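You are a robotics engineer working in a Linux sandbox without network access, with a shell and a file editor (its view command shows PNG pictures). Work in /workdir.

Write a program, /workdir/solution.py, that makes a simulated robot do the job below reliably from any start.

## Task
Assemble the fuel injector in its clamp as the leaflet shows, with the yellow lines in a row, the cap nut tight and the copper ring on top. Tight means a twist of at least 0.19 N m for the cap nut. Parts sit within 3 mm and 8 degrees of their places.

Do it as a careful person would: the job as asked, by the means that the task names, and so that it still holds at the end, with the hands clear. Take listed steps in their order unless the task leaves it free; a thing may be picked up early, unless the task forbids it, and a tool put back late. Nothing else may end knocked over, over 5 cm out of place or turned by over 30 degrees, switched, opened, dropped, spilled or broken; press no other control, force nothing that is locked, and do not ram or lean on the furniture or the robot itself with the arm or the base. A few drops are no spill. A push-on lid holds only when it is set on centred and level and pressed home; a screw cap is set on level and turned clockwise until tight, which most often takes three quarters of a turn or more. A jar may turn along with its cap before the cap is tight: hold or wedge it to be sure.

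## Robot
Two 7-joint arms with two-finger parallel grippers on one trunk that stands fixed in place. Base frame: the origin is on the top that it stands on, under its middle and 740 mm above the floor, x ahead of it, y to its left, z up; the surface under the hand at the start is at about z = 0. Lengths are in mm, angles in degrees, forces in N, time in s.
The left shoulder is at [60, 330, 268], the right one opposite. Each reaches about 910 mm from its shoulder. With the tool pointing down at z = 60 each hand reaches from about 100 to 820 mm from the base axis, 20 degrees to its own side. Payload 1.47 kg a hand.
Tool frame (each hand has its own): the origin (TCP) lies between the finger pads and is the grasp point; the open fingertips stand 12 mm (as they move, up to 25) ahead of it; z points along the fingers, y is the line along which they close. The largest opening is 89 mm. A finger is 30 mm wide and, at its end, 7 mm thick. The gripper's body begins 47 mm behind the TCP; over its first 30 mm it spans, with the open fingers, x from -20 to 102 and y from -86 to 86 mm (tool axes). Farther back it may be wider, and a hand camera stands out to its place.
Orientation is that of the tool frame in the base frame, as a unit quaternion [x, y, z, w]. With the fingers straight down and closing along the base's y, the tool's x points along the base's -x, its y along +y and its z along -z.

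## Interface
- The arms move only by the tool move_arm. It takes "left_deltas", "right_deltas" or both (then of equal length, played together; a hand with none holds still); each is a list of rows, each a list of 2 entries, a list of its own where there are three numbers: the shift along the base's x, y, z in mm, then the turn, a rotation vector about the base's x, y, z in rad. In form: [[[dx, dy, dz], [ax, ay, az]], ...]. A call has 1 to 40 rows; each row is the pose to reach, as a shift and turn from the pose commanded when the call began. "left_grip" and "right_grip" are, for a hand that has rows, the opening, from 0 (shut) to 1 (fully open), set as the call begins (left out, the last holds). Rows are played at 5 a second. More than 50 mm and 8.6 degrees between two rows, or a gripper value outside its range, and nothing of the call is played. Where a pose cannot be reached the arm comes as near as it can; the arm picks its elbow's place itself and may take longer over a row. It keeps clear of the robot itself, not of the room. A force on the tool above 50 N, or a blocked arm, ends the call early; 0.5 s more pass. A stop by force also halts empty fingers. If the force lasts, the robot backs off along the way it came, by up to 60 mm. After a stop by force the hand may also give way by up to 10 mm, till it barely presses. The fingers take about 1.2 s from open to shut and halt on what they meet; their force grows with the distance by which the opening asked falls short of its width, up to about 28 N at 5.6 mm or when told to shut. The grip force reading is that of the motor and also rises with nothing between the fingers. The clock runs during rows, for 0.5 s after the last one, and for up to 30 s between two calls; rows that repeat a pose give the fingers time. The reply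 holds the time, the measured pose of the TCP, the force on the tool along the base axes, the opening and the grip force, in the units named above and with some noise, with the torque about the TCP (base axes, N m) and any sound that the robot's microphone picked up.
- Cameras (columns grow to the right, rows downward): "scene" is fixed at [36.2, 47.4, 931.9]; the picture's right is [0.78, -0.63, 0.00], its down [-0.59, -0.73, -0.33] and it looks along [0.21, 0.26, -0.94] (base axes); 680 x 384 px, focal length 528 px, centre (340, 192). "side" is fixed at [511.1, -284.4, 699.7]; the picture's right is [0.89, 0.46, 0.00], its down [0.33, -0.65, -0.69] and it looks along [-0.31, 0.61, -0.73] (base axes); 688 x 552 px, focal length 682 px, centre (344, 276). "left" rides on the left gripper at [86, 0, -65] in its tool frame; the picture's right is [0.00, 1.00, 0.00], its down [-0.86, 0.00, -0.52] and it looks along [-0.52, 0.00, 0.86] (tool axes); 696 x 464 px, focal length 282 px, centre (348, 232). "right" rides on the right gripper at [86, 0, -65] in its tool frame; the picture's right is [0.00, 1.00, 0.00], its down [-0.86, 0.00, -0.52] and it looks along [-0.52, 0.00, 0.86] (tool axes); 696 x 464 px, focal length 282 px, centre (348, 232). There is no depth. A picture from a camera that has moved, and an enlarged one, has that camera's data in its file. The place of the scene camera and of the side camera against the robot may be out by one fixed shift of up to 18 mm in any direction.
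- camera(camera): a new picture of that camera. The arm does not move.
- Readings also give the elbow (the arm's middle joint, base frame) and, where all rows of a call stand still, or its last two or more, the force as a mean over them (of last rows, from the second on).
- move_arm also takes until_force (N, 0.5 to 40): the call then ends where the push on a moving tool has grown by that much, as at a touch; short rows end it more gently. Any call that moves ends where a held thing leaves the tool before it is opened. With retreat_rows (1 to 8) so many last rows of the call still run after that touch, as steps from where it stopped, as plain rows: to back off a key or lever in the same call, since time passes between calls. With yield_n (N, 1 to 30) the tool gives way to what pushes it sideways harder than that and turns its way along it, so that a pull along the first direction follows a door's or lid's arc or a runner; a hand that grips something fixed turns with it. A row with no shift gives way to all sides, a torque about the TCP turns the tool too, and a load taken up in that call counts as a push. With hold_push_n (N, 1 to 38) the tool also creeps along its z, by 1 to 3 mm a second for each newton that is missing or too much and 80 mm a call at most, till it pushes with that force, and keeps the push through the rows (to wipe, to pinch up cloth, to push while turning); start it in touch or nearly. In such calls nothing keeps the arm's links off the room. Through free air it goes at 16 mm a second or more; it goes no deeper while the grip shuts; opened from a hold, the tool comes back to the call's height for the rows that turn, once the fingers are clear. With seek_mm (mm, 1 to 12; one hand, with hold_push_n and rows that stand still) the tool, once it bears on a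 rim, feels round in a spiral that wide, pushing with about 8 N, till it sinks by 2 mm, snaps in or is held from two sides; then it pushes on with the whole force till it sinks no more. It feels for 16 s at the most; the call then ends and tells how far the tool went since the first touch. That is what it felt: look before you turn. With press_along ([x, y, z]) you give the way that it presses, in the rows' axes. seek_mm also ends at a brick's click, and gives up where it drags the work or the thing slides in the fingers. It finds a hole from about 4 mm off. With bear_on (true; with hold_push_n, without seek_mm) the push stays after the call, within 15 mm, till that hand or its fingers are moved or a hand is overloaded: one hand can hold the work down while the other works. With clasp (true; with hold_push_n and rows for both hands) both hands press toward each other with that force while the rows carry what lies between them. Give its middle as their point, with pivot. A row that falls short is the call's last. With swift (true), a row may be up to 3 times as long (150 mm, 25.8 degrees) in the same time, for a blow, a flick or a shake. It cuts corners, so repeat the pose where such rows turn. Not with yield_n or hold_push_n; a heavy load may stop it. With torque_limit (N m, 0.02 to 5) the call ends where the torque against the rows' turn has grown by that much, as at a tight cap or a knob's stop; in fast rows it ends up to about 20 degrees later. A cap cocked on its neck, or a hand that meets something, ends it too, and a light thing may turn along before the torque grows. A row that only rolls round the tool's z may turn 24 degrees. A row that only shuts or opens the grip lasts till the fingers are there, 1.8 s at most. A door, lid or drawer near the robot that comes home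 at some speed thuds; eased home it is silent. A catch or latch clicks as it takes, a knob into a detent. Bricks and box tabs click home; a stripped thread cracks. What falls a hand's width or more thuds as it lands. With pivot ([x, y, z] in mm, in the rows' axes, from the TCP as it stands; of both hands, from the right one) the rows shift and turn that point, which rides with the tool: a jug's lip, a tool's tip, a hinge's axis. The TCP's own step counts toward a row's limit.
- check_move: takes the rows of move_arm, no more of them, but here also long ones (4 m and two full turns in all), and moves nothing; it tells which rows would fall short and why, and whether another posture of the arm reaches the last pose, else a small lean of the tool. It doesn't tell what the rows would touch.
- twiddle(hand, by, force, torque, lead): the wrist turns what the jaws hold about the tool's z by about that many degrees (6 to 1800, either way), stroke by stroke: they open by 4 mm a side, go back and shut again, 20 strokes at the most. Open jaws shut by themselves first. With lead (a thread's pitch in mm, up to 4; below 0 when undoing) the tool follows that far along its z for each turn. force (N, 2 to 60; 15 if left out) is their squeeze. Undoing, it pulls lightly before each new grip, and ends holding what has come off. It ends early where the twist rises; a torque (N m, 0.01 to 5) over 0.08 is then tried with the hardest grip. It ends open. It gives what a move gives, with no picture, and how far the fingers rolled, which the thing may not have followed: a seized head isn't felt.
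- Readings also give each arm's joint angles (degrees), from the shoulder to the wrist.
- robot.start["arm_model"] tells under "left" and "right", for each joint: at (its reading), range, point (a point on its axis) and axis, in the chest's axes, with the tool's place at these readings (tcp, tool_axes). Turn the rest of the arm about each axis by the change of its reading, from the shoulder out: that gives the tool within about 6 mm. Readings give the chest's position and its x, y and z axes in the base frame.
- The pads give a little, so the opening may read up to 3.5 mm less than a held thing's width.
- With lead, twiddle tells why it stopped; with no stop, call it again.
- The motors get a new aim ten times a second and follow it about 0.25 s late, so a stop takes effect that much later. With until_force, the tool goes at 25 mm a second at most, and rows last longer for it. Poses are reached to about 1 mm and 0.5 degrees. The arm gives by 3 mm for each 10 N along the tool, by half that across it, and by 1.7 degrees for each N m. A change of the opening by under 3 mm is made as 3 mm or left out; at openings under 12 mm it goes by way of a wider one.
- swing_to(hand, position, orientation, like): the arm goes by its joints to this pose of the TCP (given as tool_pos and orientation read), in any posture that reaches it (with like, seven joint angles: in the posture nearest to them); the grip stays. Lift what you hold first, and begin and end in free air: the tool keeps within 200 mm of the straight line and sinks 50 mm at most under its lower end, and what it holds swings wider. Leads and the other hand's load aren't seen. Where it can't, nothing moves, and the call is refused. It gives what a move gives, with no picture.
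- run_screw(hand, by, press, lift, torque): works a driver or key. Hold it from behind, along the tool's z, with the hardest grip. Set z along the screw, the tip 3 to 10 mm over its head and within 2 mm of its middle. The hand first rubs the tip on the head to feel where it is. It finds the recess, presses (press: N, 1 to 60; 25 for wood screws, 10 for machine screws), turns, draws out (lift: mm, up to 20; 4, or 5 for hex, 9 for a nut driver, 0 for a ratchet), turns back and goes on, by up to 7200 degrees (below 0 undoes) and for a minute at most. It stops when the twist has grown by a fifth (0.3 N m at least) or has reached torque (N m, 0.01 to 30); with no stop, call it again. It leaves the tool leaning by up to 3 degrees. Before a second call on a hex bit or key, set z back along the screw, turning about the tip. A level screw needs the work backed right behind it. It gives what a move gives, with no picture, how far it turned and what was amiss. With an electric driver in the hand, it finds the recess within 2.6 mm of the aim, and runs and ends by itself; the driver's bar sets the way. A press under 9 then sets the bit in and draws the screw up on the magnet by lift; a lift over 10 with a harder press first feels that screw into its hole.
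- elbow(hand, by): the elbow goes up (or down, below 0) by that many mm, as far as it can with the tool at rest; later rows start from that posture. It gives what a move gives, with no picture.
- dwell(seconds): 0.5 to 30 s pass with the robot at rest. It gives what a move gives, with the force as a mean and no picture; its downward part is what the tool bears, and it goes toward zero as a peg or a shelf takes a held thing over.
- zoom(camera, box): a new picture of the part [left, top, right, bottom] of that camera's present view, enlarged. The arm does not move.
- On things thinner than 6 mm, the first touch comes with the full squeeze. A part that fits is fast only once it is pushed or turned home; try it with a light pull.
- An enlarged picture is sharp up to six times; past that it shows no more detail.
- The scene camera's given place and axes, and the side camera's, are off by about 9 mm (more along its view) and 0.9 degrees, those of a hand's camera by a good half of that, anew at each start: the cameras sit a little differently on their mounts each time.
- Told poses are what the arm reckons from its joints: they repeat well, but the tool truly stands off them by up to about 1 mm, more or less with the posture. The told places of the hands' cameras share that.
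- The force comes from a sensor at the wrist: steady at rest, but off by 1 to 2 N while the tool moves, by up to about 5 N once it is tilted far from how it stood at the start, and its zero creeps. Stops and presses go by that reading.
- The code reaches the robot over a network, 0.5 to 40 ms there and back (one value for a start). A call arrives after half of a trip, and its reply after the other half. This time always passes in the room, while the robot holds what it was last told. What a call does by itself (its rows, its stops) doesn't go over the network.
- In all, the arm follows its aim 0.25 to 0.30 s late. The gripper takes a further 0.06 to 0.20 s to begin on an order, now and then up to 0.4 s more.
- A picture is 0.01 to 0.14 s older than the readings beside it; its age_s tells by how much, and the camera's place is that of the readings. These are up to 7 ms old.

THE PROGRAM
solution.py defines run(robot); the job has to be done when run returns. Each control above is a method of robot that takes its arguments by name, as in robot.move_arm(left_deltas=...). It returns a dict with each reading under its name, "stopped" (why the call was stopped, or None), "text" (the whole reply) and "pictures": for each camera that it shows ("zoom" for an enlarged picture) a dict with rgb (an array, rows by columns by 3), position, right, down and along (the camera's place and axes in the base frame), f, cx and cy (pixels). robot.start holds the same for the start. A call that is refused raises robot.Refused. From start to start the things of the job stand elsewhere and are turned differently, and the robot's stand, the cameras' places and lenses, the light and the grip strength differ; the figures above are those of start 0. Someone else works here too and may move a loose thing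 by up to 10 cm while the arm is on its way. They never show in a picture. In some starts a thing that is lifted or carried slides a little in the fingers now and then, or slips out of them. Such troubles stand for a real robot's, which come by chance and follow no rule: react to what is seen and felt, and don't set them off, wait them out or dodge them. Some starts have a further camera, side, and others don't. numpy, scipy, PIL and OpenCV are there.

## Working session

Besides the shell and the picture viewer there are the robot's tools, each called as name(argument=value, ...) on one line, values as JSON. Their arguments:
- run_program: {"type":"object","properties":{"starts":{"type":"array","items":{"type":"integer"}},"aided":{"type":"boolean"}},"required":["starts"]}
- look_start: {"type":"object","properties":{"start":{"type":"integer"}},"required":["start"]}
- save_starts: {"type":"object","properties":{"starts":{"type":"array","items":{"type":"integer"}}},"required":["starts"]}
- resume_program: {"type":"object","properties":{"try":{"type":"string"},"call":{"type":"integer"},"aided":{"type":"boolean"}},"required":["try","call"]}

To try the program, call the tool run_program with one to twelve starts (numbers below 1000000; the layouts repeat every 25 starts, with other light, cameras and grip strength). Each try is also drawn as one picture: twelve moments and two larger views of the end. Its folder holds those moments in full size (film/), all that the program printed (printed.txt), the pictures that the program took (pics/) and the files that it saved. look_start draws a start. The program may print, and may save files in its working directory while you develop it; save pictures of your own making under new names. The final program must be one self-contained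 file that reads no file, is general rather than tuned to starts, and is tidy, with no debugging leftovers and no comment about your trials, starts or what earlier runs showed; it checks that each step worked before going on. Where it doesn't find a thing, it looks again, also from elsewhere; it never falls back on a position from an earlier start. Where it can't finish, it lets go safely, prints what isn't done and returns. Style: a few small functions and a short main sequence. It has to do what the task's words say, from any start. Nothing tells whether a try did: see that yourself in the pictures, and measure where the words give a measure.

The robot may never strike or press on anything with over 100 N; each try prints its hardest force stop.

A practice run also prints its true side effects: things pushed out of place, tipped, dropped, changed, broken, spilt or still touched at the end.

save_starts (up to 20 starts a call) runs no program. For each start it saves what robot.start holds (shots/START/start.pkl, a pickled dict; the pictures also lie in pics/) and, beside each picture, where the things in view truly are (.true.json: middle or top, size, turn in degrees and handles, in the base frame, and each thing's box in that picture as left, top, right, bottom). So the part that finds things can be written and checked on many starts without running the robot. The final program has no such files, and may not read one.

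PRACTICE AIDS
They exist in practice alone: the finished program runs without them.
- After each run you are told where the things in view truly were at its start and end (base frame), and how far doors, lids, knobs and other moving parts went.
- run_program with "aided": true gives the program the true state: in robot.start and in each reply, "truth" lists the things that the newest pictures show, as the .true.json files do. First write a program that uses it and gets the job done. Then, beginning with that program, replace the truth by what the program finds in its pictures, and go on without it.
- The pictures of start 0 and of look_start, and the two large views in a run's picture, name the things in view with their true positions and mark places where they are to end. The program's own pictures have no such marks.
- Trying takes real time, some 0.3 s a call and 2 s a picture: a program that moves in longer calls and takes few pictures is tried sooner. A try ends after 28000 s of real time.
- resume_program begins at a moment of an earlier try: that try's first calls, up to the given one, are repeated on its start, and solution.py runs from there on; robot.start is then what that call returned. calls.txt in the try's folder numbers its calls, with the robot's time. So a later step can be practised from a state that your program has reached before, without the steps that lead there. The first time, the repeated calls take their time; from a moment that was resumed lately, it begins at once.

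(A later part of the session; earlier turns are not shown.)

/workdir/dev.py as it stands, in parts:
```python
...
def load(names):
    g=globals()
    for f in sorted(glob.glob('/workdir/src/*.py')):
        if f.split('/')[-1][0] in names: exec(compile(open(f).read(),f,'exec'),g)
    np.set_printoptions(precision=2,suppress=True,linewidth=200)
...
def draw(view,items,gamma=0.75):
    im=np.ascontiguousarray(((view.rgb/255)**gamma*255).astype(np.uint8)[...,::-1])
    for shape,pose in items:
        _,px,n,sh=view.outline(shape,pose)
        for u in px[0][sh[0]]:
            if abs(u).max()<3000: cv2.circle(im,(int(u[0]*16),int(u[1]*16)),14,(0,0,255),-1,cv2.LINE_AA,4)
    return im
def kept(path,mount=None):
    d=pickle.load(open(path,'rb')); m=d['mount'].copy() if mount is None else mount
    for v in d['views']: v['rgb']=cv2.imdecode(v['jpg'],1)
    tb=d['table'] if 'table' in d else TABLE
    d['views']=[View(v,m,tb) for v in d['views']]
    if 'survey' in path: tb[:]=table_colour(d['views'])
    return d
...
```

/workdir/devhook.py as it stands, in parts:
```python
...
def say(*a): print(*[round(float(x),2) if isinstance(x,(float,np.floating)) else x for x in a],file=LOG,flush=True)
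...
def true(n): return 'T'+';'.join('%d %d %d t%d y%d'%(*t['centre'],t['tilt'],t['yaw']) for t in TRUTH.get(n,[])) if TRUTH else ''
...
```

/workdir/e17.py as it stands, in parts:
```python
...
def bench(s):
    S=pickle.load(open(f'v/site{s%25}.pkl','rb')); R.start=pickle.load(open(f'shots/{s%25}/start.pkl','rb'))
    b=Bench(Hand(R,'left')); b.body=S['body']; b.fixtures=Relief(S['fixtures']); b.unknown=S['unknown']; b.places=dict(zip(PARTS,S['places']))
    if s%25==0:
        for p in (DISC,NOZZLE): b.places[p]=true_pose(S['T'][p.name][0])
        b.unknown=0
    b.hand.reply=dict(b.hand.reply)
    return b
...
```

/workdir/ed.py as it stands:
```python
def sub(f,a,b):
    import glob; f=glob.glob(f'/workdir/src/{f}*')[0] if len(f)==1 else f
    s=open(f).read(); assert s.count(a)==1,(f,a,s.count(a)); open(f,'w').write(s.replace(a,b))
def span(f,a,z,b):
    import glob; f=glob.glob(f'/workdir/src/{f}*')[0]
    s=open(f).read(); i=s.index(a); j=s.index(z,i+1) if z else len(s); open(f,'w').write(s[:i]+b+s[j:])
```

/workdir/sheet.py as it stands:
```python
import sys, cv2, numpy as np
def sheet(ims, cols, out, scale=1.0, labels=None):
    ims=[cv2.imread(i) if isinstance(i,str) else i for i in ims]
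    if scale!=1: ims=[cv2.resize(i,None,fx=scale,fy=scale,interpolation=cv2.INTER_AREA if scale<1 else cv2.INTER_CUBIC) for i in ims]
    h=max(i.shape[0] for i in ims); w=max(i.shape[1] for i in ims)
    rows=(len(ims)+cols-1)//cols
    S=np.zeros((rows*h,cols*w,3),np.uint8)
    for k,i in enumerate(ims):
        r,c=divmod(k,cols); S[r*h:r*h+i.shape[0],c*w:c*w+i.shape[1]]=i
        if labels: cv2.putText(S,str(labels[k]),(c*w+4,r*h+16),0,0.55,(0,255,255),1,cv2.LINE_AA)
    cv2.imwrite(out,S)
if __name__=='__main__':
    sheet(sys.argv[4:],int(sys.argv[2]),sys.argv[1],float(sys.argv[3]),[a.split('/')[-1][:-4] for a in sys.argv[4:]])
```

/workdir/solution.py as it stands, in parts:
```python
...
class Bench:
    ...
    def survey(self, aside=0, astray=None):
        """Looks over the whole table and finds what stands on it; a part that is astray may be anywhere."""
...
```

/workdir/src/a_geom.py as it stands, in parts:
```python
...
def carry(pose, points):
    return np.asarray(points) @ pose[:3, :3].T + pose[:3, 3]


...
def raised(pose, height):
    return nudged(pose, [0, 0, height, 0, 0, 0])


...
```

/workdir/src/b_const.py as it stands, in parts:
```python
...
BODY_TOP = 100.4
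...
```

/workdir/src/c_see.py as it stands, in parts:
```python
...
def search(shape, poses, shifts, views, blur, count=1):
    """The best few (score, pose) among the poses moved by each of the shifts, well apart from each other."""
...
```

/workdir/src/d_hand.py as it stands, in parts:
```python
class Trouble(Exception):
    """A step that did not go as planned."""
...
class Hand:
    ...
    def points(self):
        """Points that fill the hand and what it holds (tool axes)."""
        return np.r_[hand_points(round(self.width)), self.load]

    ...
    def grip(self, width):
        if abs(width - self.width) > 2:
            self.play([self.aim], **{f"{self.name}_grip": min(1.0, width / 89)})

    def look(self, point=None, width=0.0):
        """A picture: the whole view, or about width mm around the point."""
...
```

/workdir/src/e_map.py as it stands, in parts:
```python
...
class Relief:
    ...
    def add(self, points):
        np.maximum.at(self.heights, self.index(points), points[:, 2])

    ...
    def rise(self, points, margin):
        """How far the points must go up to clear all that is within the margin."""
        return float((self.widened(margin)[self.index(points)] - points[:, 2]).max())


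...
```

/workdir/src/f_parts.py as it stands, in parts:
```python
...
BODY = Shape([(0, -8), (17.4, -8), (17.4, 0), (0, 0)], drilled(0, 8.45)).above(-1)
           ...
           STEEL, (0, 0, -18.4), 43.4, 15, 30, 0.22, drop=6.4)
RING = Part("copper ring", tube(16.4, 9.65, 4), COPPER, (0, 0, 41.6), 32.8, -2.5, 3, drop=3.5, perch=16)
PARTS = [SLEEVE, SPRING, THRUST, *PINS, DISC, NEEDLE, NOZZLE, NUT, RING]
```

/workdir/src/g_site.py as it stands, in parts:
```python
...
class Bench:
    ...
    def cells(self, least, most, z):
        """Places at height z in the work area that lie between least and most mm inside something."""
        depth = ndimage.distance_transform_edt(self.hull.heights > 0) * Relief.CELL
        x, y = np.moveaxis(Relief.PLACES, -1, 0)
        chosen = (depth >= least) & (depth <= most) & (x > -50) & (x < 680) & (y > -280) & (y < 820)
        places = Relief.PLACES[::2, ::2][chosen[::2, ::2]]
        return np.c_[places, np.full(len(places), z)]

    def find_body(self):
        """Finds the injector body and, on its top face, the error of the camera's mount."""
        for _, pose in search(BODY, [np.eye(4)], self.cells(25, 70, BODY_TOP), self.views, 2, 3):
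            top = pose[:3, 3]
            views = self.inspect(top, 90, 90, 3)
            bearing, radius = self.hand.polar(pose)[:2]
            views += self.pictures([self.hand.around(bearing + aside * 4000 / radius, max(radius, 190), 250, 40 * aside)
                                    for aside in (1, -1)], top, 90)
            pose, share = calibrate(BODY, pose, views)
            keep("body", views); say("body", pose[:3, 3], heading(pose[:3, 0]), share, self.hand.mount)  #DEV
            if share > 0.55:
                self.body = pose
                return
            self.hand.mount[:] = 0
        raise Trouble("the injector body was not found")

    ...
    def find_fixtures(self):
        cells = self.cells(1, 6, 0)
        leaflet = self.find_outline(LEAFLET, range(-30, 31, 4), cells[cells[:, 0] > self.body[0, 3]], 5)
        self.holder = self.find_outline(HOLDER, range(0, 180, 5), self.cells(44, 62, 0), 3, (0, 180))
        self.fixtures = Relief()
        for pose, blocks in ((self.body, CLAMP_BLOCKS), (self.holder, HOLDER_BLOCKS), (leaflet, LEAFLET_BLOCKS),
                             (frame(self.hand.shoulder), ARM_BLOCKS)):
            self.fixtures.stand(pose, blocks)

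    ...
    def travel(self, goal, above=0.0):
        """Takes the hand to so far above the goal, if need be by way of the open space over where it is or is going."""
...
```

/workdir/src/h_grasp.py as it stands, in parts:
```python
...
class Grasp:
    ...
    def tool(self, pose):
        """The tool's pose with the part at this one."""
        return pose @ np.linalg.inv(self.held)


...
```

```bash
cd /workdir && cat > /tmp/p4.py <<'E'
import sys; sys.path.insert(0,'/workdir')
from ed import *
sub('g','''        for _, pose in search(BODY, [np.eye(4)], self.cells(25, 70, BODY_TOP), self.views, 2, 3):
            top = pose[:3, 3]
''','''        cells = self.cells(8, 70, BODY_TOP)
        sightings = [found for view in self.views for found in search(BODY, [np.eye(4)], cells, [view], 1.5, 2)]

        def support(sighting):
            return sighting[0] ** 2 + sum(score ** 2 for score, pose in sightings if np.linalg.norm(pose - sighting[1]) < 35)

        while sightings and max(map(support, sightings)) > 0.15:
            pose = max(sightings, key=support)[1]
            sightings = [(score, other) for score, other in sightings if np.linalg.norm(other - pose) > 35]
            top = pose[:3, 3]
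''')
sub('f','32.8, -2.5, 3','32.8, -1.8, 3')
sub('g','self.cells(44, 62, 0)','self.cells(36, 62, 0)')
E
python /tmp/p4.py; cat > tdrop.py <<'E'
_insert=insert; DROPPED=set(); RNG=np.random.default_rng()
def insert(bench,part,grasp):
    if part in DROPPED: return _insert(bench,part,grasp)
    DROPPED.add(part); h=bench.hand; f=RNG.uniform(0.15,0.85); place=raised(grasp.tool(grasp.goal),40)
    p=h.aim.copy(); p[:2,3]+=f*(place-p)[:2,3]; p[2,3]=RNG.uniform(100,max(place[2,3],150)); p=raised(p,max(0,bench.relief.rise(carry(p,h.points()),14)+33))
    with suppress(Trouble): bench.travel(p)
    h.load=h.load[:0]; h.grip(h.width+5); h.robot.dwell(seconds=2); h.look(); say('DROP',part.name,p[:3,3],true(part.name))
    raise Trouble('test drop')
_persist=persist
def persist(bench,part):
    say('RESULT',part.name,_persist(bench,part)); return True
def print(*a): pass
E
./mk tdrop.py
```

```text
(no output)
```

run_program(starts=[52,63,67,70], aided=true)

```text
start 52: the program crashed; ended at 50 s after 45 calls; force stops 0; side effects: none; picture: runs/038_start52/film.png
truly, at the start (base frame, mm): spacer sleeve middle [331.0, 503.0, 7.0], turned 90.0 degrees; spring middle [232.0, 384.0, 16.0], turned 73.0 degrees; thrust piece middle [193.0, 140.0, 10.0], turned -82.0 degrees; dowel pin middle [356.0, 346.0, 19.0], turned -100.0 degrees; dowel pin middle [348.0, 297.0, 19.0], turned -100.0 degrees; stop disc middle [400.0, 67.0, 6.0], turned 54.0 degrees; nozzle needle middle [364.0, 395.0, 31.0], turned -100.0 degrees; nozzle middle [434.0, 141.0, 30.0], turned -60.0 degrees; copper ring middle [135.0, 58.0, 18.0], turned -55.0 degrees; cap nut middle [151.0, -79.0, 22.0], turned -110.0 degrees; injector leaflet middle [574.0, 178.0, 133.0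], turned -90.0 degrees; parts holder middle [384.0, 341.0, 14.0], turned -100.0 degrees; ring peg middle [135.0, 58.0, 11.0], turned -55.0 degrees
truly, at the end (base frame, mm): spacer sleeve middle [331.0, 503.0, 7.0], turned 90.0 degrees; spring middle [232.0, 384.0, 16.0], turned 73.0 degrees; thrust piece middle [193.0, 140.0, 10.0], turned -82.0 degrees; dowel pin middle [356.0, 346.0, 19.0], turned -100.0 degrees; dowel pin middle [348.0, 297.0, 19.0], turned -100.0 degrees; stop disc middle [400.0, 67.0, 6.0], turned 54.0 degrees; nozzle needle middle [364.0, 395.0, 31.0], turned -100.0 degrees; nozzle middle [434.0, 141.0, 30.0], turned -60.0 degrees; copper ring middle [135.0, 58.0, 18.0], turned -55.0 degrees; cap nut middle [151.0, -79.0, 22.0], turned -110.0 degrees; ring peg middle [135.0, 58.0, 11.0], turned -55.0 degrees; new disc middle [326.0, -357.0, 37.0], turned -91.0 degrees; parts holder middle [384.0, 341.0, 14.0], turned -100.0 degrees; injector leaflet middle [574.0, 178.0, 133.0], turned -90.0 degrees; valve bonnet middle [339.0, -222.0, 23.0], turned -91.0 degrees; corroded disc middle [448.0, -264.0, 37.0], turned -91.0 degrees
Traceback (most recent call last):
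  File "solution.py", line 1295, in run
    if not persist(bench, part):
           ~~~~~~~^^^^^^^^^^^^^
  File "solution.py", line 1346, in persist
    say('RESULT',part.name,_persist(bench,part)); return True
                           ~~~~~~~~^^^^^^^^^^^^
  File "solution.py", line 1273, in persist
    bench.survey(5 * attempt, part if attempt else None)
    ~~~~~~~~~~~~^^^^^^^^^^^^^^^^^^^^^^^^^^^^^^^^^^^^^^^^
  File "solution.py", line 694, in survey
    self.find_body()
    ~~~~~~~~~~~~~~^^
  File "solution.py", line 725, in find_body
    keep("body", views); say("body", pose[:3, 3], heading(pose[:3, 0]), share, self.hand.mount)  #DEV
                         ~~~^^^^^^^^^^^^^^^^^^^^^^^^^^^^^^^^^^^^^^^^^^^^^^^^^^^^^^^^^^^^^^^^^^^
  File "solution.py", line 1306, in say
    def say(*a): print(*[round(float(x),2) if isinstance(x,(float,np.floating)) else x for x in a],file=LOG,flush=True)
                 ~~~~~^^^^^^^^^^^^^^^^^^^^^^^^^^^^^^^^^^^^^^^^^^^^^^^^^^^^^^^^^^^^^^^^^^^^^^^^^^^^^^^^^^^^^^^^^^^^^^^^^
TypeError: print() got an unexpected keyword argument 'file'

start 63: the program crashed; ended at 50 s after 45 calls; force stops 0; side effects: none; picture: runs/038_start63/film.png
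truly, at the start (base frame, mm): spacer sleeve middle [474.0, 467.0, 23.0], turned 30.0 degrees; spring middle [501.0, 422.0, 16.0], turned -168.0 degrees; thrust piece middle [373.0, 132.0, 10.0], turned -76.0 degrees; dowel pin middle [417.0, 465.0, 19.0], turned -106.0 degrees; dowel pin middle [403.0, 417.0, 19.0], turned -106.0 degrees; stop disc middle [254.0, 259.0, 6.0], turned 176.0 degrees; nozzle needle middle [431.0, 513.0, 31.0], turned -106.0 degrees; nozzle middle [190.0, 332.0, 30.0], turned 77.0 degrees; copper ring middle [172.0, 161.0, 18.0], turned -66.0 degrees; cap nut middle [254.0, 147.0, 22.0], turned 17.0 degrees; parts holder middle [444.0, 457.0, 14.0], turned -106.0 degrees; injector leaflet middle [621.0, 224.0, 133.0], turned -103.0 degrees; valve bonnet middle [280.0, -152.0, 23.0], turned -103.0 degrees; ring peg middle [172.0, 161.0, 11.0], turned -66.0 degrees; corroded disc middle [378.0, -216.0, 37.0], turned -103.0 degrees
truly, at the end (base frame, mm): spacer sleeve middle [474.0, 467.0, 23.0], turned 30.0 degrees; spring middle [501.0, 422.0, 16.0], turned -168.0 degrees; thrust piece middle [373.0, 132.0, 10.0], turned -76.0 degrees; dowel pin middle [417.0, 465.0, 19.0], turned -106.0 degrees; dowel pin middle [403.0, 417.0, 19.0], turned -106.0 degrees; stop disc middle [254.0, 259.0, 6.0], turned 176.0 degrees; nozzle needle middle [431.0, 513.0, 31.0], turned -106.0 degrees; nozzle middle [190.0, 332.0, 30.0], turned 77.0 degrees; copper ring middle [172.0, 161.0, 18.0], turned -66.0 degrees; cap nut middle [254.0, 147.0, 22.0], turned 17.0 degrees; ring peg middle [172.0, 161.0, 11.0], turned -66.0 degrees; valve leaflet middle [478.0, -515.0, 133.0], turned -103.0 degrees; injector leaflet middle [621.0, 224.0, 133.0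], turned -103.0 degrees; new disc middle [240.0, -282.0, 37.0], turned -103.0 degrees; corroded disc middle [378.0, -216.0, 37.0], turned -103.0 degrees; parts holder middle [444.0, 457.0, 14.0], turned -106.0 degrees
Traceback (most recent call last):
  File "solution.py", line 1295, in run
    if not persist(bench, part):
           ~~~~~~~^^^^^^^^^^^^^
  File "solution.py", line 1346, in persist
    say('RESULT',part.name,_persist(bench,part)); return True
                           ~~~~~~~~^^^^^^^^^^^^
  File "solution.py", line 1273, in persist
    bench.survey(5 * attempt, part if attempt else None)
    ~~~~~~~~~~~~^^^^^^^^^^^^^^^^^^^^^^^^^^^^^^^^^^^^^^^^
  File "solution.py", line 694, in survey
    self.find_body()
    ~~~~~~~~~~~~~~^^
  File "solution.py", line 725, in find_body
    keep("body", views); say("body", pose[:3, 3], heading(pose[:3, 0]), share, self.hand.mount)  #DEV
                         ~~~^^^^^^^^^^^^^^^^^^^^^^^^^^^^^^^^^^^^^^^^^^^^^^^^^^^^^^^^^^^^^^^^^^^
  File "solution.py", line 1306, in say
    def say(*a): print(*[round(float(x),2) if isinstance(x,(float,np.floating)) else x for x in a],file=LOG,flush=True)
                 ~~~~~^^^^^^^^^^^^^^^^^^^^^^^^^^^^^^^^^^^^^^^^^^^^^^^^^^^^^^^^^^^^^^^^^^^^^^^^^^^^^^^^^^^^^^^^^^^^^^^^^
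TypeError: print() got an unexpected keyword argument 'file'

start 67: the program crashed; ended at 51 s after 45 calls; force stops 0; side effects: none; picture: runs/038_start67/film.png
truly, at the start (base frame, mm): spacer sleeve middle [471.0, 514.0, 7.0], turned 8.0 degrees; spring middle [307.0, 562.0, 16.0], turned 143.0 degrees; thrust piece middle [225.0, 349.0, 10.0], turned -143.0 degrees; dowel pin middle [337.0, 374.0, 19.0], turned -100.0 degrees; stop disc middle [482.0, 303.0, 6.0], turned -51.0 degrees; nozzle needle middle [354.0, 472.0, 31.0], turned -100.0 degrees; nozzle middle [248.0, 292.0, 30.0], turned -70.0 degrees; copper ring middle [361.0, 128.0, 18.0], turned -91.0 degrees; cap nut middle [464.0, 129.0, 22.0], turned -46.0 degrees; parts holder middle [373.0, 418.0, 14.0], turned -100.0 degrees; ring peg middle [361.0, 128.0, 11.0], turned -91.0 degrees; corroded disc middle [449.0, -202.0, 37.0], turned -94.0 degrees; valve bonnet middle [342.0, -155.0, 23.0], turned -94.0 degrees; injector leaflet middle [634.0, 241.0, 133.0], turned -93.0 degrees
truly, at the end (base frame, mm): spacer sleeve middle [471.0, 514.0, 7.0], turned 8.0 degrees; spring middle [307.0, 562.0, 16.0], turned 143.0 degrees; thrust piece middle [225.0, 349.0, 10.0], turned -143.0 degrees; dowel pin middle [337.0, 374.0, 19.0], turned -100.0 degrees; stop disc middle [482.0, 303.0, 6.0], turned -51.0 degrees; nozzle needle middle [354.0, 472.0, 31.0], turned -100.0 degrees; nozzle middle [248.0, 292.0, 30.0], turned -70.0 degrees; copper ring middle [361.0, 128.0, 18.0], turned -91.0 degrees; cap nut middle [464.0, 129.0, 22.0], turned -46.0 degrees; ring peg middle [361.0, 128.0, 11.0], turned -91.0 degrees; new disc middle [323.0, -289.0, 37.0], turned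 -94.0 degrees; parts holder middle [373.0, 418.0, 14.0], turned -100.0 degrees; injector leaflet middle [634.0, 241.0, 133.0], turned -93.0 degrees; valve leaflet middle [594.0, -483.0, 133.0], turned -94.0 degrees; corroded disc middle [449.0, -202.0, 37.0], turned -94.0 degrees; valve bonnet middle [342.0, -155.0, 23.0], turned -94.0 degrees
Traceback (most recent call last):
  File "solution.py", line 1295, in run
    if not persist(bench, part):
           ~~~~~~~^^^^^^^^^^^^^
  File "solution.py", line 1346, in persist
    say('RESULT',part.name,_persist(bench,part)); return True
                           ~~~~~~~~^^^^^^^^^^^^
  File "solution.py", line 1273, in persist
    bench.survey(5 * attempt, part if attempt else None)
    ~~~~~~~~~~~~^^^^^^^^^^^^^^^^^^^^^^^^^^^^^^^^^^^^^^^^
  File "solution.py", line 694, in survey
    self.find_body()
    ~~~~~~~~~~~~~~^^
  File "solution.py", line 725, in find_body
    keep("body", views); say("body", pose[:3, 3], heading(pose[:3, 0]), share, self.hand.mount)  #DEV
                         ~~~^^^^^^^^^^^^^^^^^^^^^^^^^^^^^^^^^^^^^^^^^^^^^^^^^^^^^^^^^^^^^^^^^^^
  File "solution.py", line 1306, in say
    def say(*a): print(*[round(float(x),2) if isinstance(x,(float,np.floating)) else x for x in a],file=LOG,flush=True)
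                 ~~~~~^^^^^^^^^^^^^^^^^^^^^^^^^^^^^^^^^^^^^^^^^^^^^^^^^^^^^^^^^^^^^^^^^^^^^^^^^^^^^^^^^^^^^^^^^^^^^^^^^
TypeError: print() got an unexpected keyword argument 'file'

start 70: the program crashed; ended at 47 s after 44 calls; force stops 0; side effects: none; picture: runs/038_start70/film.png
truly, at the start (base frame, mm): spacer sleeve middle [383.0, 472.0, 23.0], turned -16.0 degrees; spring middle [199.0, 597.0, 16.0], turned -90.0 degrees; thrust piece middle [211.0, 368.0, 10.0], turned -64.0 degrees; dowel pin middle [305.0, 541.0, 19.0], turned -83.0 degrees; dowel pin middle [311.0, 491.0, 19.0], turned -83.0 degrees; stop disc middle [208.0, 295.0, 6.0], turned 122.0 degrees; nozzle needle middle [300.0, 590.0, 31.0], turned -83.0 degrees; nozzle middle [326.0, 163.0, 30.0], turned -70.0 degrees; copper ring middle [225.0, 223.0, 18.0], turned -108.0 degrees; cap nut middle [391.0, 407.0, 22.0], turned -118.0 degrees; valve bonnet middle [317.0, -75.0, 23.0], turned -91.0 degrees; corroded disc middle [426.0, -117.0, 37.0], turned -91.0 degrees; injector leaflet middle [562.0, 249.0, 133.0], turned -93.0 degrees; new disc middle [305.0, -210.0, 37.0], turned -91.0 degrees; ring peg middle [225.0, 223.0, 11.0], turned -108.0 degrees; parts holder middle [333.0, 544.0, 14.0], turned -83.0 degrees
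truly, at the end (base frame, mm): spacer sleeve middle [383.0, 472.0, 23.0], turned -16.0 degrees; spring middle [199.0, 597.0, 16.0], turned -90.0 degrees; thrust piece middle [211.0, 368.0, 10.0], turned -64.0 degrees; dowel pin middle [311.0, 491.0, 19.0], turned -83.0 degrees; stop disc middle [208.0, 295.0, 6.0], turned 122.0 degrees; nozzle middle [326.0, 163.0, 30.0], turned -70.0 degrees; copper ring middle [225.0, 223.0, 18.0], turned -108.0 degrees; cap nut middle [391.0, 407.0, 22.0], turned -118.0 degrees; ring peg middle [225.0, 223.0, 11.0], turned -108.0 degrees; injector leaflet middle [562.0, 249.0, 133.0], turned -93.0 degrees; new disc middle [305.0, -210.0, 37.0], turned -91.0 degrees; parts holder middle [333.0, 544.0, 14.0], turned -83.0 degrees; valve leaflet middle [586.0, -389.0, 133.0], turned -91.0 degrees; scrap tray middle [309.0, -590.0, 15.0], turned -91.0 degrees; valve bonnet middle [317.0, -75.0, 23.0], turned -91.0 degrees; corroded disc middle [426.0, -117.0, 37.0], turned -91.0 degrees
Traceback (most recent call last):
  File "solution.py", line 1295, in run
    if not persist(bench, part):
           ~~~~~~~^^^^^^^^^^^^^
  File "solution.py", line 1346, in persist
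    say('RESULT',part.name,_persist(bench,part)); return True
                           ~~~~~~~~^^^^^^^^^^^^
  File "solution.py", line 1273, in persist
    bench.survey(5 * attempt, part if attempt else None)
    ~~~~~~~~~~~~^^^^^^^^^^^^^^^^^^^^^^^^^^^^^^^^^^^^^^^^
  File "solution.py", line 694, in survey
    self.find_body()
    ~~~~~~~~~~~~~~^^
  File "solution.py", line 725, in find_body
    keep("body", views); say("body", pose[:3, 3], heading(pose[:3, 0]), share, self.hand.mount)  #DEV
                         ~~~^^^^^^^^^^^^^^^^^^^^^^^^^^^^^^^^^^^^^^^^^^^^^^^^^^^^^^^^^^^^^^^^^^^
  File "solution.py", line 1306, in say
    def say(*a): print(*[round(float(x),2) if isinstance(x,(float,np.floating)) else x for x in a],file=LOG,flush=True)
                 ~~~~~^^^^^^^^^^^^^^^^^^^^^^^^^^^^^^^^^^^^^^^^^^^^^^^^^^^^^^^^^^^^^^^^^^^^^^^^^^^^^^^^^^^^^^^^^^^^^^^^^
TypeError: print() got an unexpected keyword argument 'file'
```

```bash
cd /workdir && sed -i 's/^def say(\*a): print(/import builtins\ndef say(*a): builtins.print(/' devhook.py && python - <<'E'
from ed import *
sub('j','bench.survey(5 * attempt,','bench.survey(8 * (attempt // 2),')
E
./mk tdrop.py; python -c "
import solution; solution.say('x',1.234)"; cat log.txt; rm log.txt
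```

```text
x 1.23
```

run_program(starts=[52,63,67,70], aided=true)

```text
start 52: the program crashed; ended at 1449 s after 961 calls; force stops 0; side effects: fi dowel is still touched; picture: runs/039_start52/film.png
truly, at the start (base frame, mm): spacer sleeve middle [331.0, 503.0, 7.0], turned 90.0 degrees; spring middle [232.0, 384.0, 16.0], turned 73.0 degrees; thrust piece middle [193.0, 140.0, 10.0], turned -82.0 degrees; dowel pin middle [356.0, 346.0, 19.0], turned -100.0 degrees; dowel pin middle [348.0, 297.0, 19.0], turned -100.0 degrees; stop disc middle [400.0, 67.0, 6.0], turned 54.0 degrees; nozzle needle middle [364.0, 395.0, 31.0], turned -100.0 degrees; nozzle middle [434.0, 141.0, 30.0], turned -60.0 degrees; copper ring middle [135.0, 58.0, 18.0], turned -55.0 degrees; cap nut middle [151.0, -79.0, 22.0], turned -110.0 degrees; injector leaflet middle [574.0, 178.0, 133.0], turned -90.0 degrees; parts holder middle [384.0, 341.0, 14.0], turned -100.0 degrees; ring peg middle [135.0, 58.0, 11.0], turned -55.0 degrees
truly, at the end (base frame, mm): spacer sleeve middle [327.0, 188.0, 51.0], turned -27.0 degrees; spring middle [327.0, 189.0, 73.0], turned 161.0 degrees; thrust piece middle [251.0, 158.0, 7.0], turned -70.0 degrees; dowel pin middle [356.0, 346.0, 19.0], turned -100.0 degrees; dowel pin middle [323.0, 176.0, 111.0], turned -145.0 degrees; stop disc middle [400.0, 67.0, 6.0], turned 54.0 degrees; nozzle needle middle [364.0, 395.0, 31.0], turned -100.0 degrees; nozzle middle [434.0, 141.0, 30.0], turned -60.0 degrees; copper ring middle [135.0, 58.0, 18.0], turned -55.0 degrees; cap nut middle [151.0, -79.0, 22.0], turned -110.0 degrees; parts holder middle [384.0, 341.0, 14.0], turned -100.0 degrees; injector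 leaflet middle [574.0, 178.0, 133.0], turned -90.0 degrees; ring peg middle [135.0, 58.0, 11.0], turned -55.0 degrees; new disc middle [326.0, -357.0, 37.0], turned -91.0 degrees; valve bonnet middle [339.0, -222.0, 23.0], turned -91.0 degrees; corroded disc middle [448.0, -264.0, 37.0], turned -91.0 degrees
Traceback (most recent call last):
  File "solution.py", line 1295, in run
    if not persist(bench, part):
           ~~~~~~~^^^^^^^^^^^^^
  File "solution.py", line 1347, in persist
    say('RESULT',part.name,_persist(bench,part)); return True
                           ~~~~~~~~^^^^^^^^^^^^
  File "solution.py", line 1274, in persist
    mount(bench, part)
    ~~~~~^^^^^^^^^^^^^
  File "solution.py", line 1245, in mount
    drive_home(bench, part)
    ~~~~~~~~~~^^^^^^^^^^^^^
  File "solution.py", line 1194, in drive_home
    excess = carry(pose, FINGERTIP * EZ)[2] - bench.face - (top[2] - BODY_TOP)
                                              ^^^^^^^^^^
AttributeError: 'Bench' object has no attribute 'face'

start 63: the program ran to its end; ended at 2706 s after 1671 calls; force stops 0; side effects: none; picture: runs/039_start63/film.png
truly, at the start (base frame, mm): spacer sleeve middle [474.0, 467.0, 23.0], turned 30.0 degrees; spring middle [501.0, 422.0, 16.0], turned -168.0 degrees; thrust piece middle [373.0, 132.0, 10.0], turned -76.0 degrees; dowel pin middle [417.0, 465.0, 19.0], turned -106.0 degrees; dowel pin middle [403.0, 417.0, 19.0], turned -106.0 degrees; stop disc middle [254.0, 259.0, 6.0], turned 176.0 degrees; nozzle needle middle [431.0, 513.0, 31.0], turned -106.0 degrees; nozzle middle [190.0, 332.0, 30.0], turned 77.0 degrees; copper ring middle [172.0, 161.0, 18.0], turned -66.0 degrees; cap nut middle [254.0, 147.0, 22.0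], turned 17.0 degrees; parts holder middle [444.0, 457.0, 14.0], turned -106.0 degrees; injector leaflet middle [621.0, 224.0, 133.0], turned -103.0 degrees; valve bonnet middle [280.0, -152.0, 23.0], turned -103.0 degrees; ring peg middle [172.0, 161.0, 11.0], turned -66.0 degrees; corroded disc middle [378.0, -216.0, 37.0], turned -103.0 degrees
truly, at the end (base frame, mm): spacer sleeve middle [350.0, 251.0, 51.0], turned 0.0 degrees; spring middle [351.0, 252.0, 73.0], turned 40.0 degrees; thrust piece middle [417.0, -101.0, 8.0], turned -47.0 degrees; stop disc middle [353.0, 252.0, 106.0], turned 76.0 degrees; nozzle needle middle [427.0, 413.0, 20.0], turned 58.0 degrees; nozzle middle [350.0, 252.0, 142.0], turned -106.0 degrees; copper ring middle [351.0, 252.0, 132.0], turned -41.0 degrees; cap nut middle [161.0, 139.0, 22.0], turned -53.0 degrees; valve leaflet middle [478.0, -515.0, 133.0], turned -103.0 degrees; new disc middle [240.0, -282.0, 37.0], turned -103.0 degrees; corroded disc middle [378.0, -216.0, 37.0], turned -103.0 degrees; valve bonnet middle [280.0, -152.0, 23.0], turned -103.0 degrees; scrap tray middle [166.0, -655.0, 15.0], turned -103.0 degrees; ring peg middle [206.0, 126.0, 11.0], turned -62.0 degrees

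start 67: the program ran to its end; ended at 2301 s after 1468 calls; force stops 0; side effects: none; picture: runs/039_start67/film.png
truly, at the start (base frame, mm): spacer sleeve middle [471.0, 514.0, 7.0], turned 8.0 degrees; spring middle [307.0, 562.0, 16.0], turned 143.0 degrees; thrust piece middle [225.0, 349.0, 10.0], turned -143.0 degrees; dowel pin middle [337.0, 374.0, 19.0], turned -100.0 degrees; stop disc middle [482.0, 303.0, 6.0], turned -51.0 degrees; nozzle needle middle [354.0, 472.0, 31.0], turned -100.0 degrees; nozzle middle [248.0, 292.0, 30.0], turned -70.0 degrees; copper ring middle [361.0, 128.0, 18.0], turned -91.0 degrees; cap nut middle [464.0, 129.0, 22.0], turned -46.0 degrees; parts holder middle [373.0, 418.0, 14.0], turned -100.0 degrees; ring peg middle [361.0, 128.0, 11.0], turned -91.0 degrees; corroded disc middle [449.0, -202.0, 37.0], turned -94.0 degrees; valve bonnet middle [342.0, -155.0, 23.0], turned -94.0 degrees; injector leaflet middle [634.0, 241.0, 133.0], turned -93.0 degrees
truly, at the end (base frame, mm): spacer sleeve middle [352.0, 256.0, 51.0], turned 48.0 degrees; thrust piece middle [351.0, 256.0, 90.0], turned 116.0 degrees; dowel pin middle [354.0, 329.0, 2.0], turned -148.0 degrees; stop disc middle [351.0, 255.0, 106.0], turned -94.0 degrees; nozzle needle middle [351.0, 255.0, 127.0], turned 63.0 degrees; nozzle middle [144.0, 294.0, 13.0], turned -104.0 degrees; copper ring middle [350.0, 256.0, 144.0], turned -171.0 degrees; cap nut middle [351.0, 256.0, 112.0], turned -169.0 degrees; parts holder middle [373.0, 418.0, 14.0], turned -100.0 degrees; new disc middle [323.0, -289.0, 37.0], turned -94.0 degrees; injector leaflet middle [634.0, 241.0, 133.0], turned -93.0 degrees; ring peg middle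 [399.0, 44.0, 11.0], turned -45.0 degrees; valve leaflet middle [594.0, -483.0, 133.0], turned -94.0 degrees; corroded disc middle [449.0, -202.0, 37.0], turned -94.0 degrees; valve bonnet middle [342.0, -155.0, 23.0], turned -94.0 degrees; scrap tray middle [306.0, -668.0, 15.0], turned -94.0 degrees

start 70: the program ran to its end; ended at 2631 s after 1692 calls; force stops 0; side effects: none; picture: runs/039_start70/film.png
truly, at the start (base frame, mm): spacer sleeve middle [383.0, 472.0, 23.0], turned -16.0 degrees; spring middle [199.0, 597.0, 16.0], turned -90.0 degrees; thrust piece middle [211.0, 368.0, 10.0], turned -64.0 degrees; dowel pin middle [305.0, 541.0, 19.0], turned -83.0 degrees; dowel pin middle [311.0, 491.0, 19.0], turned -83.0 degrees; stop disc middle [208.0, 295.0, 6.0], turned 122.0 degrees; nozzle needle middle [300.0, 590.0, 31.0], turned -83.0 degrees; nozzle middle [326.0, 163.0, 30.0], turned -70.0 degrees; copper ring middle [225.0, 223.0, 18.0], turned -108.0 degrees; cap nut middle [391.0, 407.0, 22.0], turned -118.0 degrees; valve bonnet middle [317.0, -75.0, 23.0], turned -91.0 degrees; corroded disc middle [426.0, -117.0, 37.0], turned -91.0 degrees; injector leaflet middle [562.0, 249.0, 133.0], turned -93.0 degrees; new disc middle [305.0, -210.0, 37.0], turned -91.0 degrees; ring peg middle [225.0, 223.0, 11.0], turned -108.0 degrees; parts holder middle [333.0, 544.0, 14.0], turned -83.0 degrees
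truly, at the end (base frame, mm): spacer sleeve middle [303.0, 335.0, 51.0], turned 140.0 degrees; thrust piece middle [303.0, 335.0, 90.0], turned -131.0 degrees; dowel pin middle [287.0, 460.0, 2.0], turned 50.0 degrees; stop disc middle [303.0, 335.0, 106.0], turned -93.0 degrees; nozzle needle middle [325.0, 550.0, 20.0], turned -45.0 degrees; nozzle middle [297.0, 2.0, 14.0], turned 27.0 degrees; copper ring middle [303.0, 335.0, 144.0], turned 74.0 degrees; cap nut middle [303.0, 335.0, 112.0], turned -18.0 degrees; ring peg middle [225.0, 223.0, 11.0], turned -108.0 degrees; injector leaflet middle [562.0, 249.0, 133.0], turned -93.0 degrees; parts holder middle [333.0, 550.0, 14.0], turned -80.0 degrees; new disc middle [305.0, -210.0, 37.0], turned -91.0 degrees; valve leaflet middle [586.0, -389.0, 133.0], turned -91.0 degrees; scrap tray middle [309.0, -590.0, 15.0], turned -91.0 degrees; corroded disc middle [426.0, -117.0, 37.0], turned -91.0 degrees
```

```bash
cd /workdir; cat > dr <<'E'
#!/bin/bash
# drop test digest
for s in "$@"; do echo "== $s"; ./lg 300 $s | grep "^DROP\|^TROUBLE\|^RESULT\|RELAID" | grep -v "test drop" | sed -E 's/^TROUBLE (spacer sleeve|spring|thrust piece|dowel pin|stop disc|nozzle needle|nozzle|cap nut|copper ring) ([^[]*)\[.*/ !\2/; s/^RESULT .* (True|False)/ => \1@/; s/^DROP ([a-z ]*)\[[^]]*\]/\1/; s/it was //; s/it is //; s/the fingers //' | tr -d '\n' | tr '@' '\n'; echo; done
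E
chmod +x dr; ./dr 52 63 67 70
```

```text
== 52
spacer sleeve  T308 470 7 t180 y0 => True
spring  T232 384 16 t0 y73 !the arm did not get there  => True
thrust piece  T251 158 7 t62 y-70 !the camera could not be brought there  !not found  !not found  !the camera could not be brought there  !the camera could not be brought there  => False
dowel pin  T356 346 19 t0 y-100;345 278 31 t5 y-114 !not found  !not found  !not found 
== 63
spacer sleeve  T442 412 23 t0 y43 => True
spring  T418 255 8 t90 y172 !cannot get at it  => True
thrust piece  T417 -101 8 t90 y-47 !not found  !the camera could not be brought there  !the camera could not be brought there  !the camera could not be brought there  !the camera could not be brought there  => False
 !the camera could not be brought there  !the camera could not be brought there  !the camera could not be brought there  !the camera could not be brought there  !the camera could not be brought there  !the camera could not be brought there  => False
 !the camera could not be brought there  !the camera could not be brought there  !the camera could not be brought there  !the camera could not be brought there  !the camera could not be brought there  !the camera could not be brought there  => False
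stop disc  T168 242 6 t180 y13 => True
nozzle needle  T427 413 20 t90 y58 !not found  !not found  !not found  !not found  !not found  => False
nozzle  T255 298 30 t0 y75 => True
cap nut  T322 240 224 t85 y17 !it would not go in  !it would not go in  !it would not go in  !it would not go in  !it would not go in  => False
copper ring  T253 169 2 t0 y-61 !it does not show in its seat  !not found  !not found  !not found  !not found  => False

== 67
spacer sleeve  T417 398 23 t0 y2 => True
spring  T330 399 32 t0 y154 => True
thrust piece  T227 448 8 t90 y-162 => True
dowel pin  T345 423 19 t0 y-100;341 308 25 t0 y-119 !nothing was felt where it should be  !nothing was felt where it should be  !nothing was felt where it should be  !nothing was felt where it should be  !nothing was felt where it should be  => False
dowel pin  T354 329 2 t90 y-148;265 234 2 t90 y109 => True
stop disc  T440 255 6 t0 y28 => True
nozzle needle  T313 499 10 t111 y75 !not found  => True
nozzle  T144 293 16 t96 y-103 !cannot get at it  !cannot get at it  !cannot get at it  !cannot get at it  !cannot get at it  => False
cap nut  T175 248 22 t90 y126 RELAID T202 581 22 t90 y137 => True
copper ring  T347 59 2 t180 y161 => True

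== 70
spacer sleeve  T324 418 8 t90 y-9 => True
spring  T221 542 16 t0 y-69 => True
thrust piece  T228 377 8 t90 y22 => True
dowel pin  T305 541 19 t0 y-83;307 442 15 t0 y-91 !not found  !not found  !not found  !not found  !not found  => False
dowel pin  T269 484 2 t90 y68;307 442 15 t0 y-91 => True
stop disc  T166 276 6 t0 y-51 => True
nozzle needle  T324 549 20 t90 y-45 !not found  !not found  !not found  !not found  !not found  => False
nozzle  T297 2 14 t106 y27 !cannot get at it  !cannot get at it  !cannot get at it  !cannot get at it  !cannot get at it  => False
cap nut  T414 427 22 t90 y-79 => True
copper ring  T306 243 2 t0 y-1 => True
```

```bash
cd /workdir && ./lg 130 52 | grep -n "NOROUTE\|SHORT\|REFUSED\|STOP" | awk '{k=$2 $3 $4 $5; if(k!=p) print; p=k}' | head -14; echo; ./lg 130 63 | grep -n "NOROUTE\|SHORT\|REFUSED\|STOP" | awk '{k=$2 $3 $4 $5; if(k!=p) print; p=k}' | head -12; echo;  ./lg 130 67 | grep -A22 "DROP dowel" | head -24
```

```text
25: STOP 214 move_arm stopped in row 7 left hand: the arm was blocked forearm on something outside; the commanded pose is now the mea
26: NOROUTE [-24. 285. 162. -52. 99. 0.] [-10. 270. 280. 0. -0. 0.] [ -50. 56. 15. 148. -115. -78. -16.]
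27: STOP 217 move_arm stopped in row 2 left hand: the arm was blocked forearm on something outside; the commanded pose is now the mea
28: NOROUTE [-24. 286. 165. -52. 99. -0.] [-24. 270. 280. 0. -0. 0.] [ -36. 53. 4. 150. -110. -88. -20.]
29: STOP 220 move_arm stopped in row 2 left hand: the arm was blocked forearm on something outside; the commanded pose is now the mea
35: REFUSED 290 [ 8. 398. 134. 129. -12. -38.] [ -26. -15. 13. 157. -97. 7. -145.] [ -22. -18. 14. 158. -154. -29. -143.]
36: REFUSED 291 [ 33. 324. 96. 171. -1. -27.] [ -29. -12. 10. 156. -37. 44. -147.] [ -57. -20. 42. 155. -101. -3. -137.]
50: REFUSED 381 [-96. 372. 176. -45. -0. -0.] [ 96. -15. -0. 142. 0. 53. -45.] [ 42. -36. 0. 166. 0. 49. -60.]
51: SHORT 382 [-28.6 -7.6 2.7 0. 0.3 -3.1] [-96. 372. 176. -45. -0. -0.] [ 67. -18. 24. 143. 9. 54. -53.] 0 0] [0 1 0] [0 0 1]]|harde
52: REFUSED 384 [-96. 372. 176. -45. -0. -0.] [ 96. -15. -0. 142. 0. 53. -45.] [ 41. -42. 1. 144. 1. 78. -1.]
53: SHORT 385 [-24.8 -3.8 -8.1 -0. 0.1 -7. ] [-96. 372. 176. -45. -0. -0.] [ 74. -18. 18. 142. 6. 55. -47.] 0 0] [0 1 0] [0 0 1]]|har
54: REFUSED 387 [-96. 372. 176. -45. -0. -0.] [ 96. -15. -0. 142. 0. 53. -45.] [ 87. -42. 2. 144. 1. 78. -1.]
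55: SHORT 388 [-19.5 -36.3 -50.4 -0.1 0.1 -21.7] [-96. 372. 176. -45. -0. -0.] [ 94. -26. -0. 142. -0. 64. -26.] ] [0 1 0.0001] [0 -0
56: REFUSED 389 [-96. 372. 156. 45. -0. 0.] [ 96. -13. 0. 143. 0. 50. 45.] [ 92. -16. 4. 143. 1. 52. 29.]

44: NOROUTE [-51. 557. 124. -45. -0. 0.] [180. 176. 265. -45. -2. -2.] [ 51. 23. -0. 104. 0. 53. -45.]
47: NOROUTE [180. 176. 253. 45. -2. 2.] [-15. 301. 169. 45. -0. 0.] [-166. -63. -9. 156. -8. 90. 56.]
58: NOROUTE [180. 176. 254. 45. -2. 2.] [-15. 301. 169. 45. -0. 0.] [-163. -63. -10. 156. -9. 90. 57.]
69: NOROUTE [180. 176. 255. 45. -2. 2.] [-15. 301. 169. 45. -0. 0.] [-162. -63. -11. 156. -10. 90. 58.]
80: NOROUTE [180. 176. 256. 45. -2. 2.] [-15. 301. 169. 45. -0. 0.] [-160. -64. -13. 156. -11. 91. 60.]
92: NOROUTE [180. 176. 257. 45. -2. 2.] [ 14. 354. 134. 45. -0. 0.] [-158. -64. -14. 155. -12. 91. 61.]
103: NOROUTE [180. 176. 258. 45. -2. 2.] [-17. 297. 190. 45. -0. 0.] [-156. -64. -15. 155. -12. 92. 62.]
114: NOROUTE [180. 176. 259. 45. -2. 2.] [-17. 297. 190. 45. -0. 0.] [-156. -64. -15. 155. -12. 92. 62.]
125: NOROUTE [180. 176. 260. 45. -2. 2.] [-17. 297. 190. 45. -0. 0.] [-156. -64. -15. 154. -12. 92. 62.]
136: NOROUTE [180. 176. 261. 45. -2. 2.] [-17. 297. 190. 45. -0. 0.] [-156. -64. -15. 154. -12. 92. 62.]
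147: NOROUTE [180. 176. 262. 45. -2. 2.] [-17. 297. 190. 45. -0. 0.] [-156. -64. -15. 154. -12. 92. 62.]
159: NOROUTE [180. 176. 263. 45. -2. 2.] [ 21. 382. 134. 45. -0. 0.] [-156. -64. -15. 154. -12. 92. 62.]

DROP dowel pin [341.1 308.7 111.9] T345 423 19 t0 y-100;341 308 25 t0 y-119
TROUBLE dowel pin test drop [ -4.4 281.3 112. 19.6 -0. -0.2] 10.1 T345 423 19 t0 y-100;341 308 25 t0 y-119 352
 set 0.26 [-0.2 -0.6 0.9] [0.1 0.1] T345 423 19 t0 y-100;341 308 25 t0 y-119 362
locate dowel pin [340. 378.2 19.2] 1.0 [0.15] T341 308 25 t0 y-119
locate dowel pin [336.7 305.8 19.2] 1.0 [0.39] T341 308 25 t0 y-119
 hover 0.21 [-1.2 -1.6] [ -1.5 281.3 47.1 76.5 -18. 0. ] [ 12.1 -18. 0. ] 90.36
 gripped 4.8 [-0.1 0. -0.7 -0. -0.1 0. ] [0.3 0.1 0.2] 410
 SLID 412 dowel pin [ 1.5 -0.2 -7.3] tilt 0 z 63.1
 entry [345.7 244.3 119.9] T350 244 126 t1 y162 417
 peck [ 0.2 -0.1 -0.3] T350 244 117 t0 y162
 SLID 425 dowel pin [-0.1 0.4 -2.3] tilt 0 z 134.9
 SLID 427 dowel pin [-0.6 0.1 -2. ] tilt 0 z 132.8
 press 9 [-0. 0.4 0.8] [-1.1 0. 23.9] T350 244 115 t0 y162
 touch [0.7 0.1 8.7] [-0.2 -0.1 0.9] -0.0
 excess 9.8
 press 8 [ 0.3 -0.2 9.6] [-0.3 0.3 25.9] T350 244 115 t2 y162
 pinch T291 242 25 t24 y62
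 SOUND 454 thud
 pinch T265 234 2 t90 y109
TROUBLE dowel pin nothing was felt where it should be [-16.7 298.4 137.1 0.1 -0.1 0.1] 0.0 T265 234 2 t90 y109 468
TROUBLE dowel pin nothing was felt where it should be [-16.8 298.7 137. -0. 0.1 0. ] 0.0 T265 234 2 t90 y109 500
TROUBLE dowel pin nothing was felt where it should be [-16.7 298.4 137. 0.1 0.1 -0.2] 0.0 T265 234 2 t90 y109 532
TROUBLE dowel pin nothing was felt where it should be [-16.7 298.1 137.2 -0.1 0. -0.1] 0.0 T265 234 2 t90 y109 561
--
```

```bash
cd /workdir; cat > e36.py <<'E'
import dev; dev.load('abcdefgh'); from dev import *
d='runs/039_start70'; F=sorted(glob.glob(d+'/k*survey.pkl')); A=kept(F[0])['views']
n=[f for f in F if (lambda t:t['tilt']>80)(kept(f)['truth']['nozzle needle'][0])][0]; B=kept(n)['views']; ims=[]
for a,b in list(zip(A,B))[1:4]:
    print(np.abs(a.told-b.told).max())
    K=np.ones((3,3)); D=np.maximum(np.maximum(b.tone-cv2.dilate(a.tone,K),cv2.erode(a.tone,K)-b.tone),0).max(-1)
    print(np.median(b.tone/a.tone),np.percentile(D,[50,90,99]))
    ims+=[draw(b,[]),cv2.cvtColor(np.clip(D*200,0,255).astype(np.uint8),cv2.COLOR_GRAY2BGR)]
sheet(ims,2,'v/a.png',0.85,['']*6)
E
python e36.py
```

```text
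0.6999999999999318
1.0464474 [0.37 0.53 0.99]
0.30000000000001137
0.9672587 [0.28 0.44 0.55]
0.30000000000001137
1.0356171 [0.32 0.48 0.74]
```

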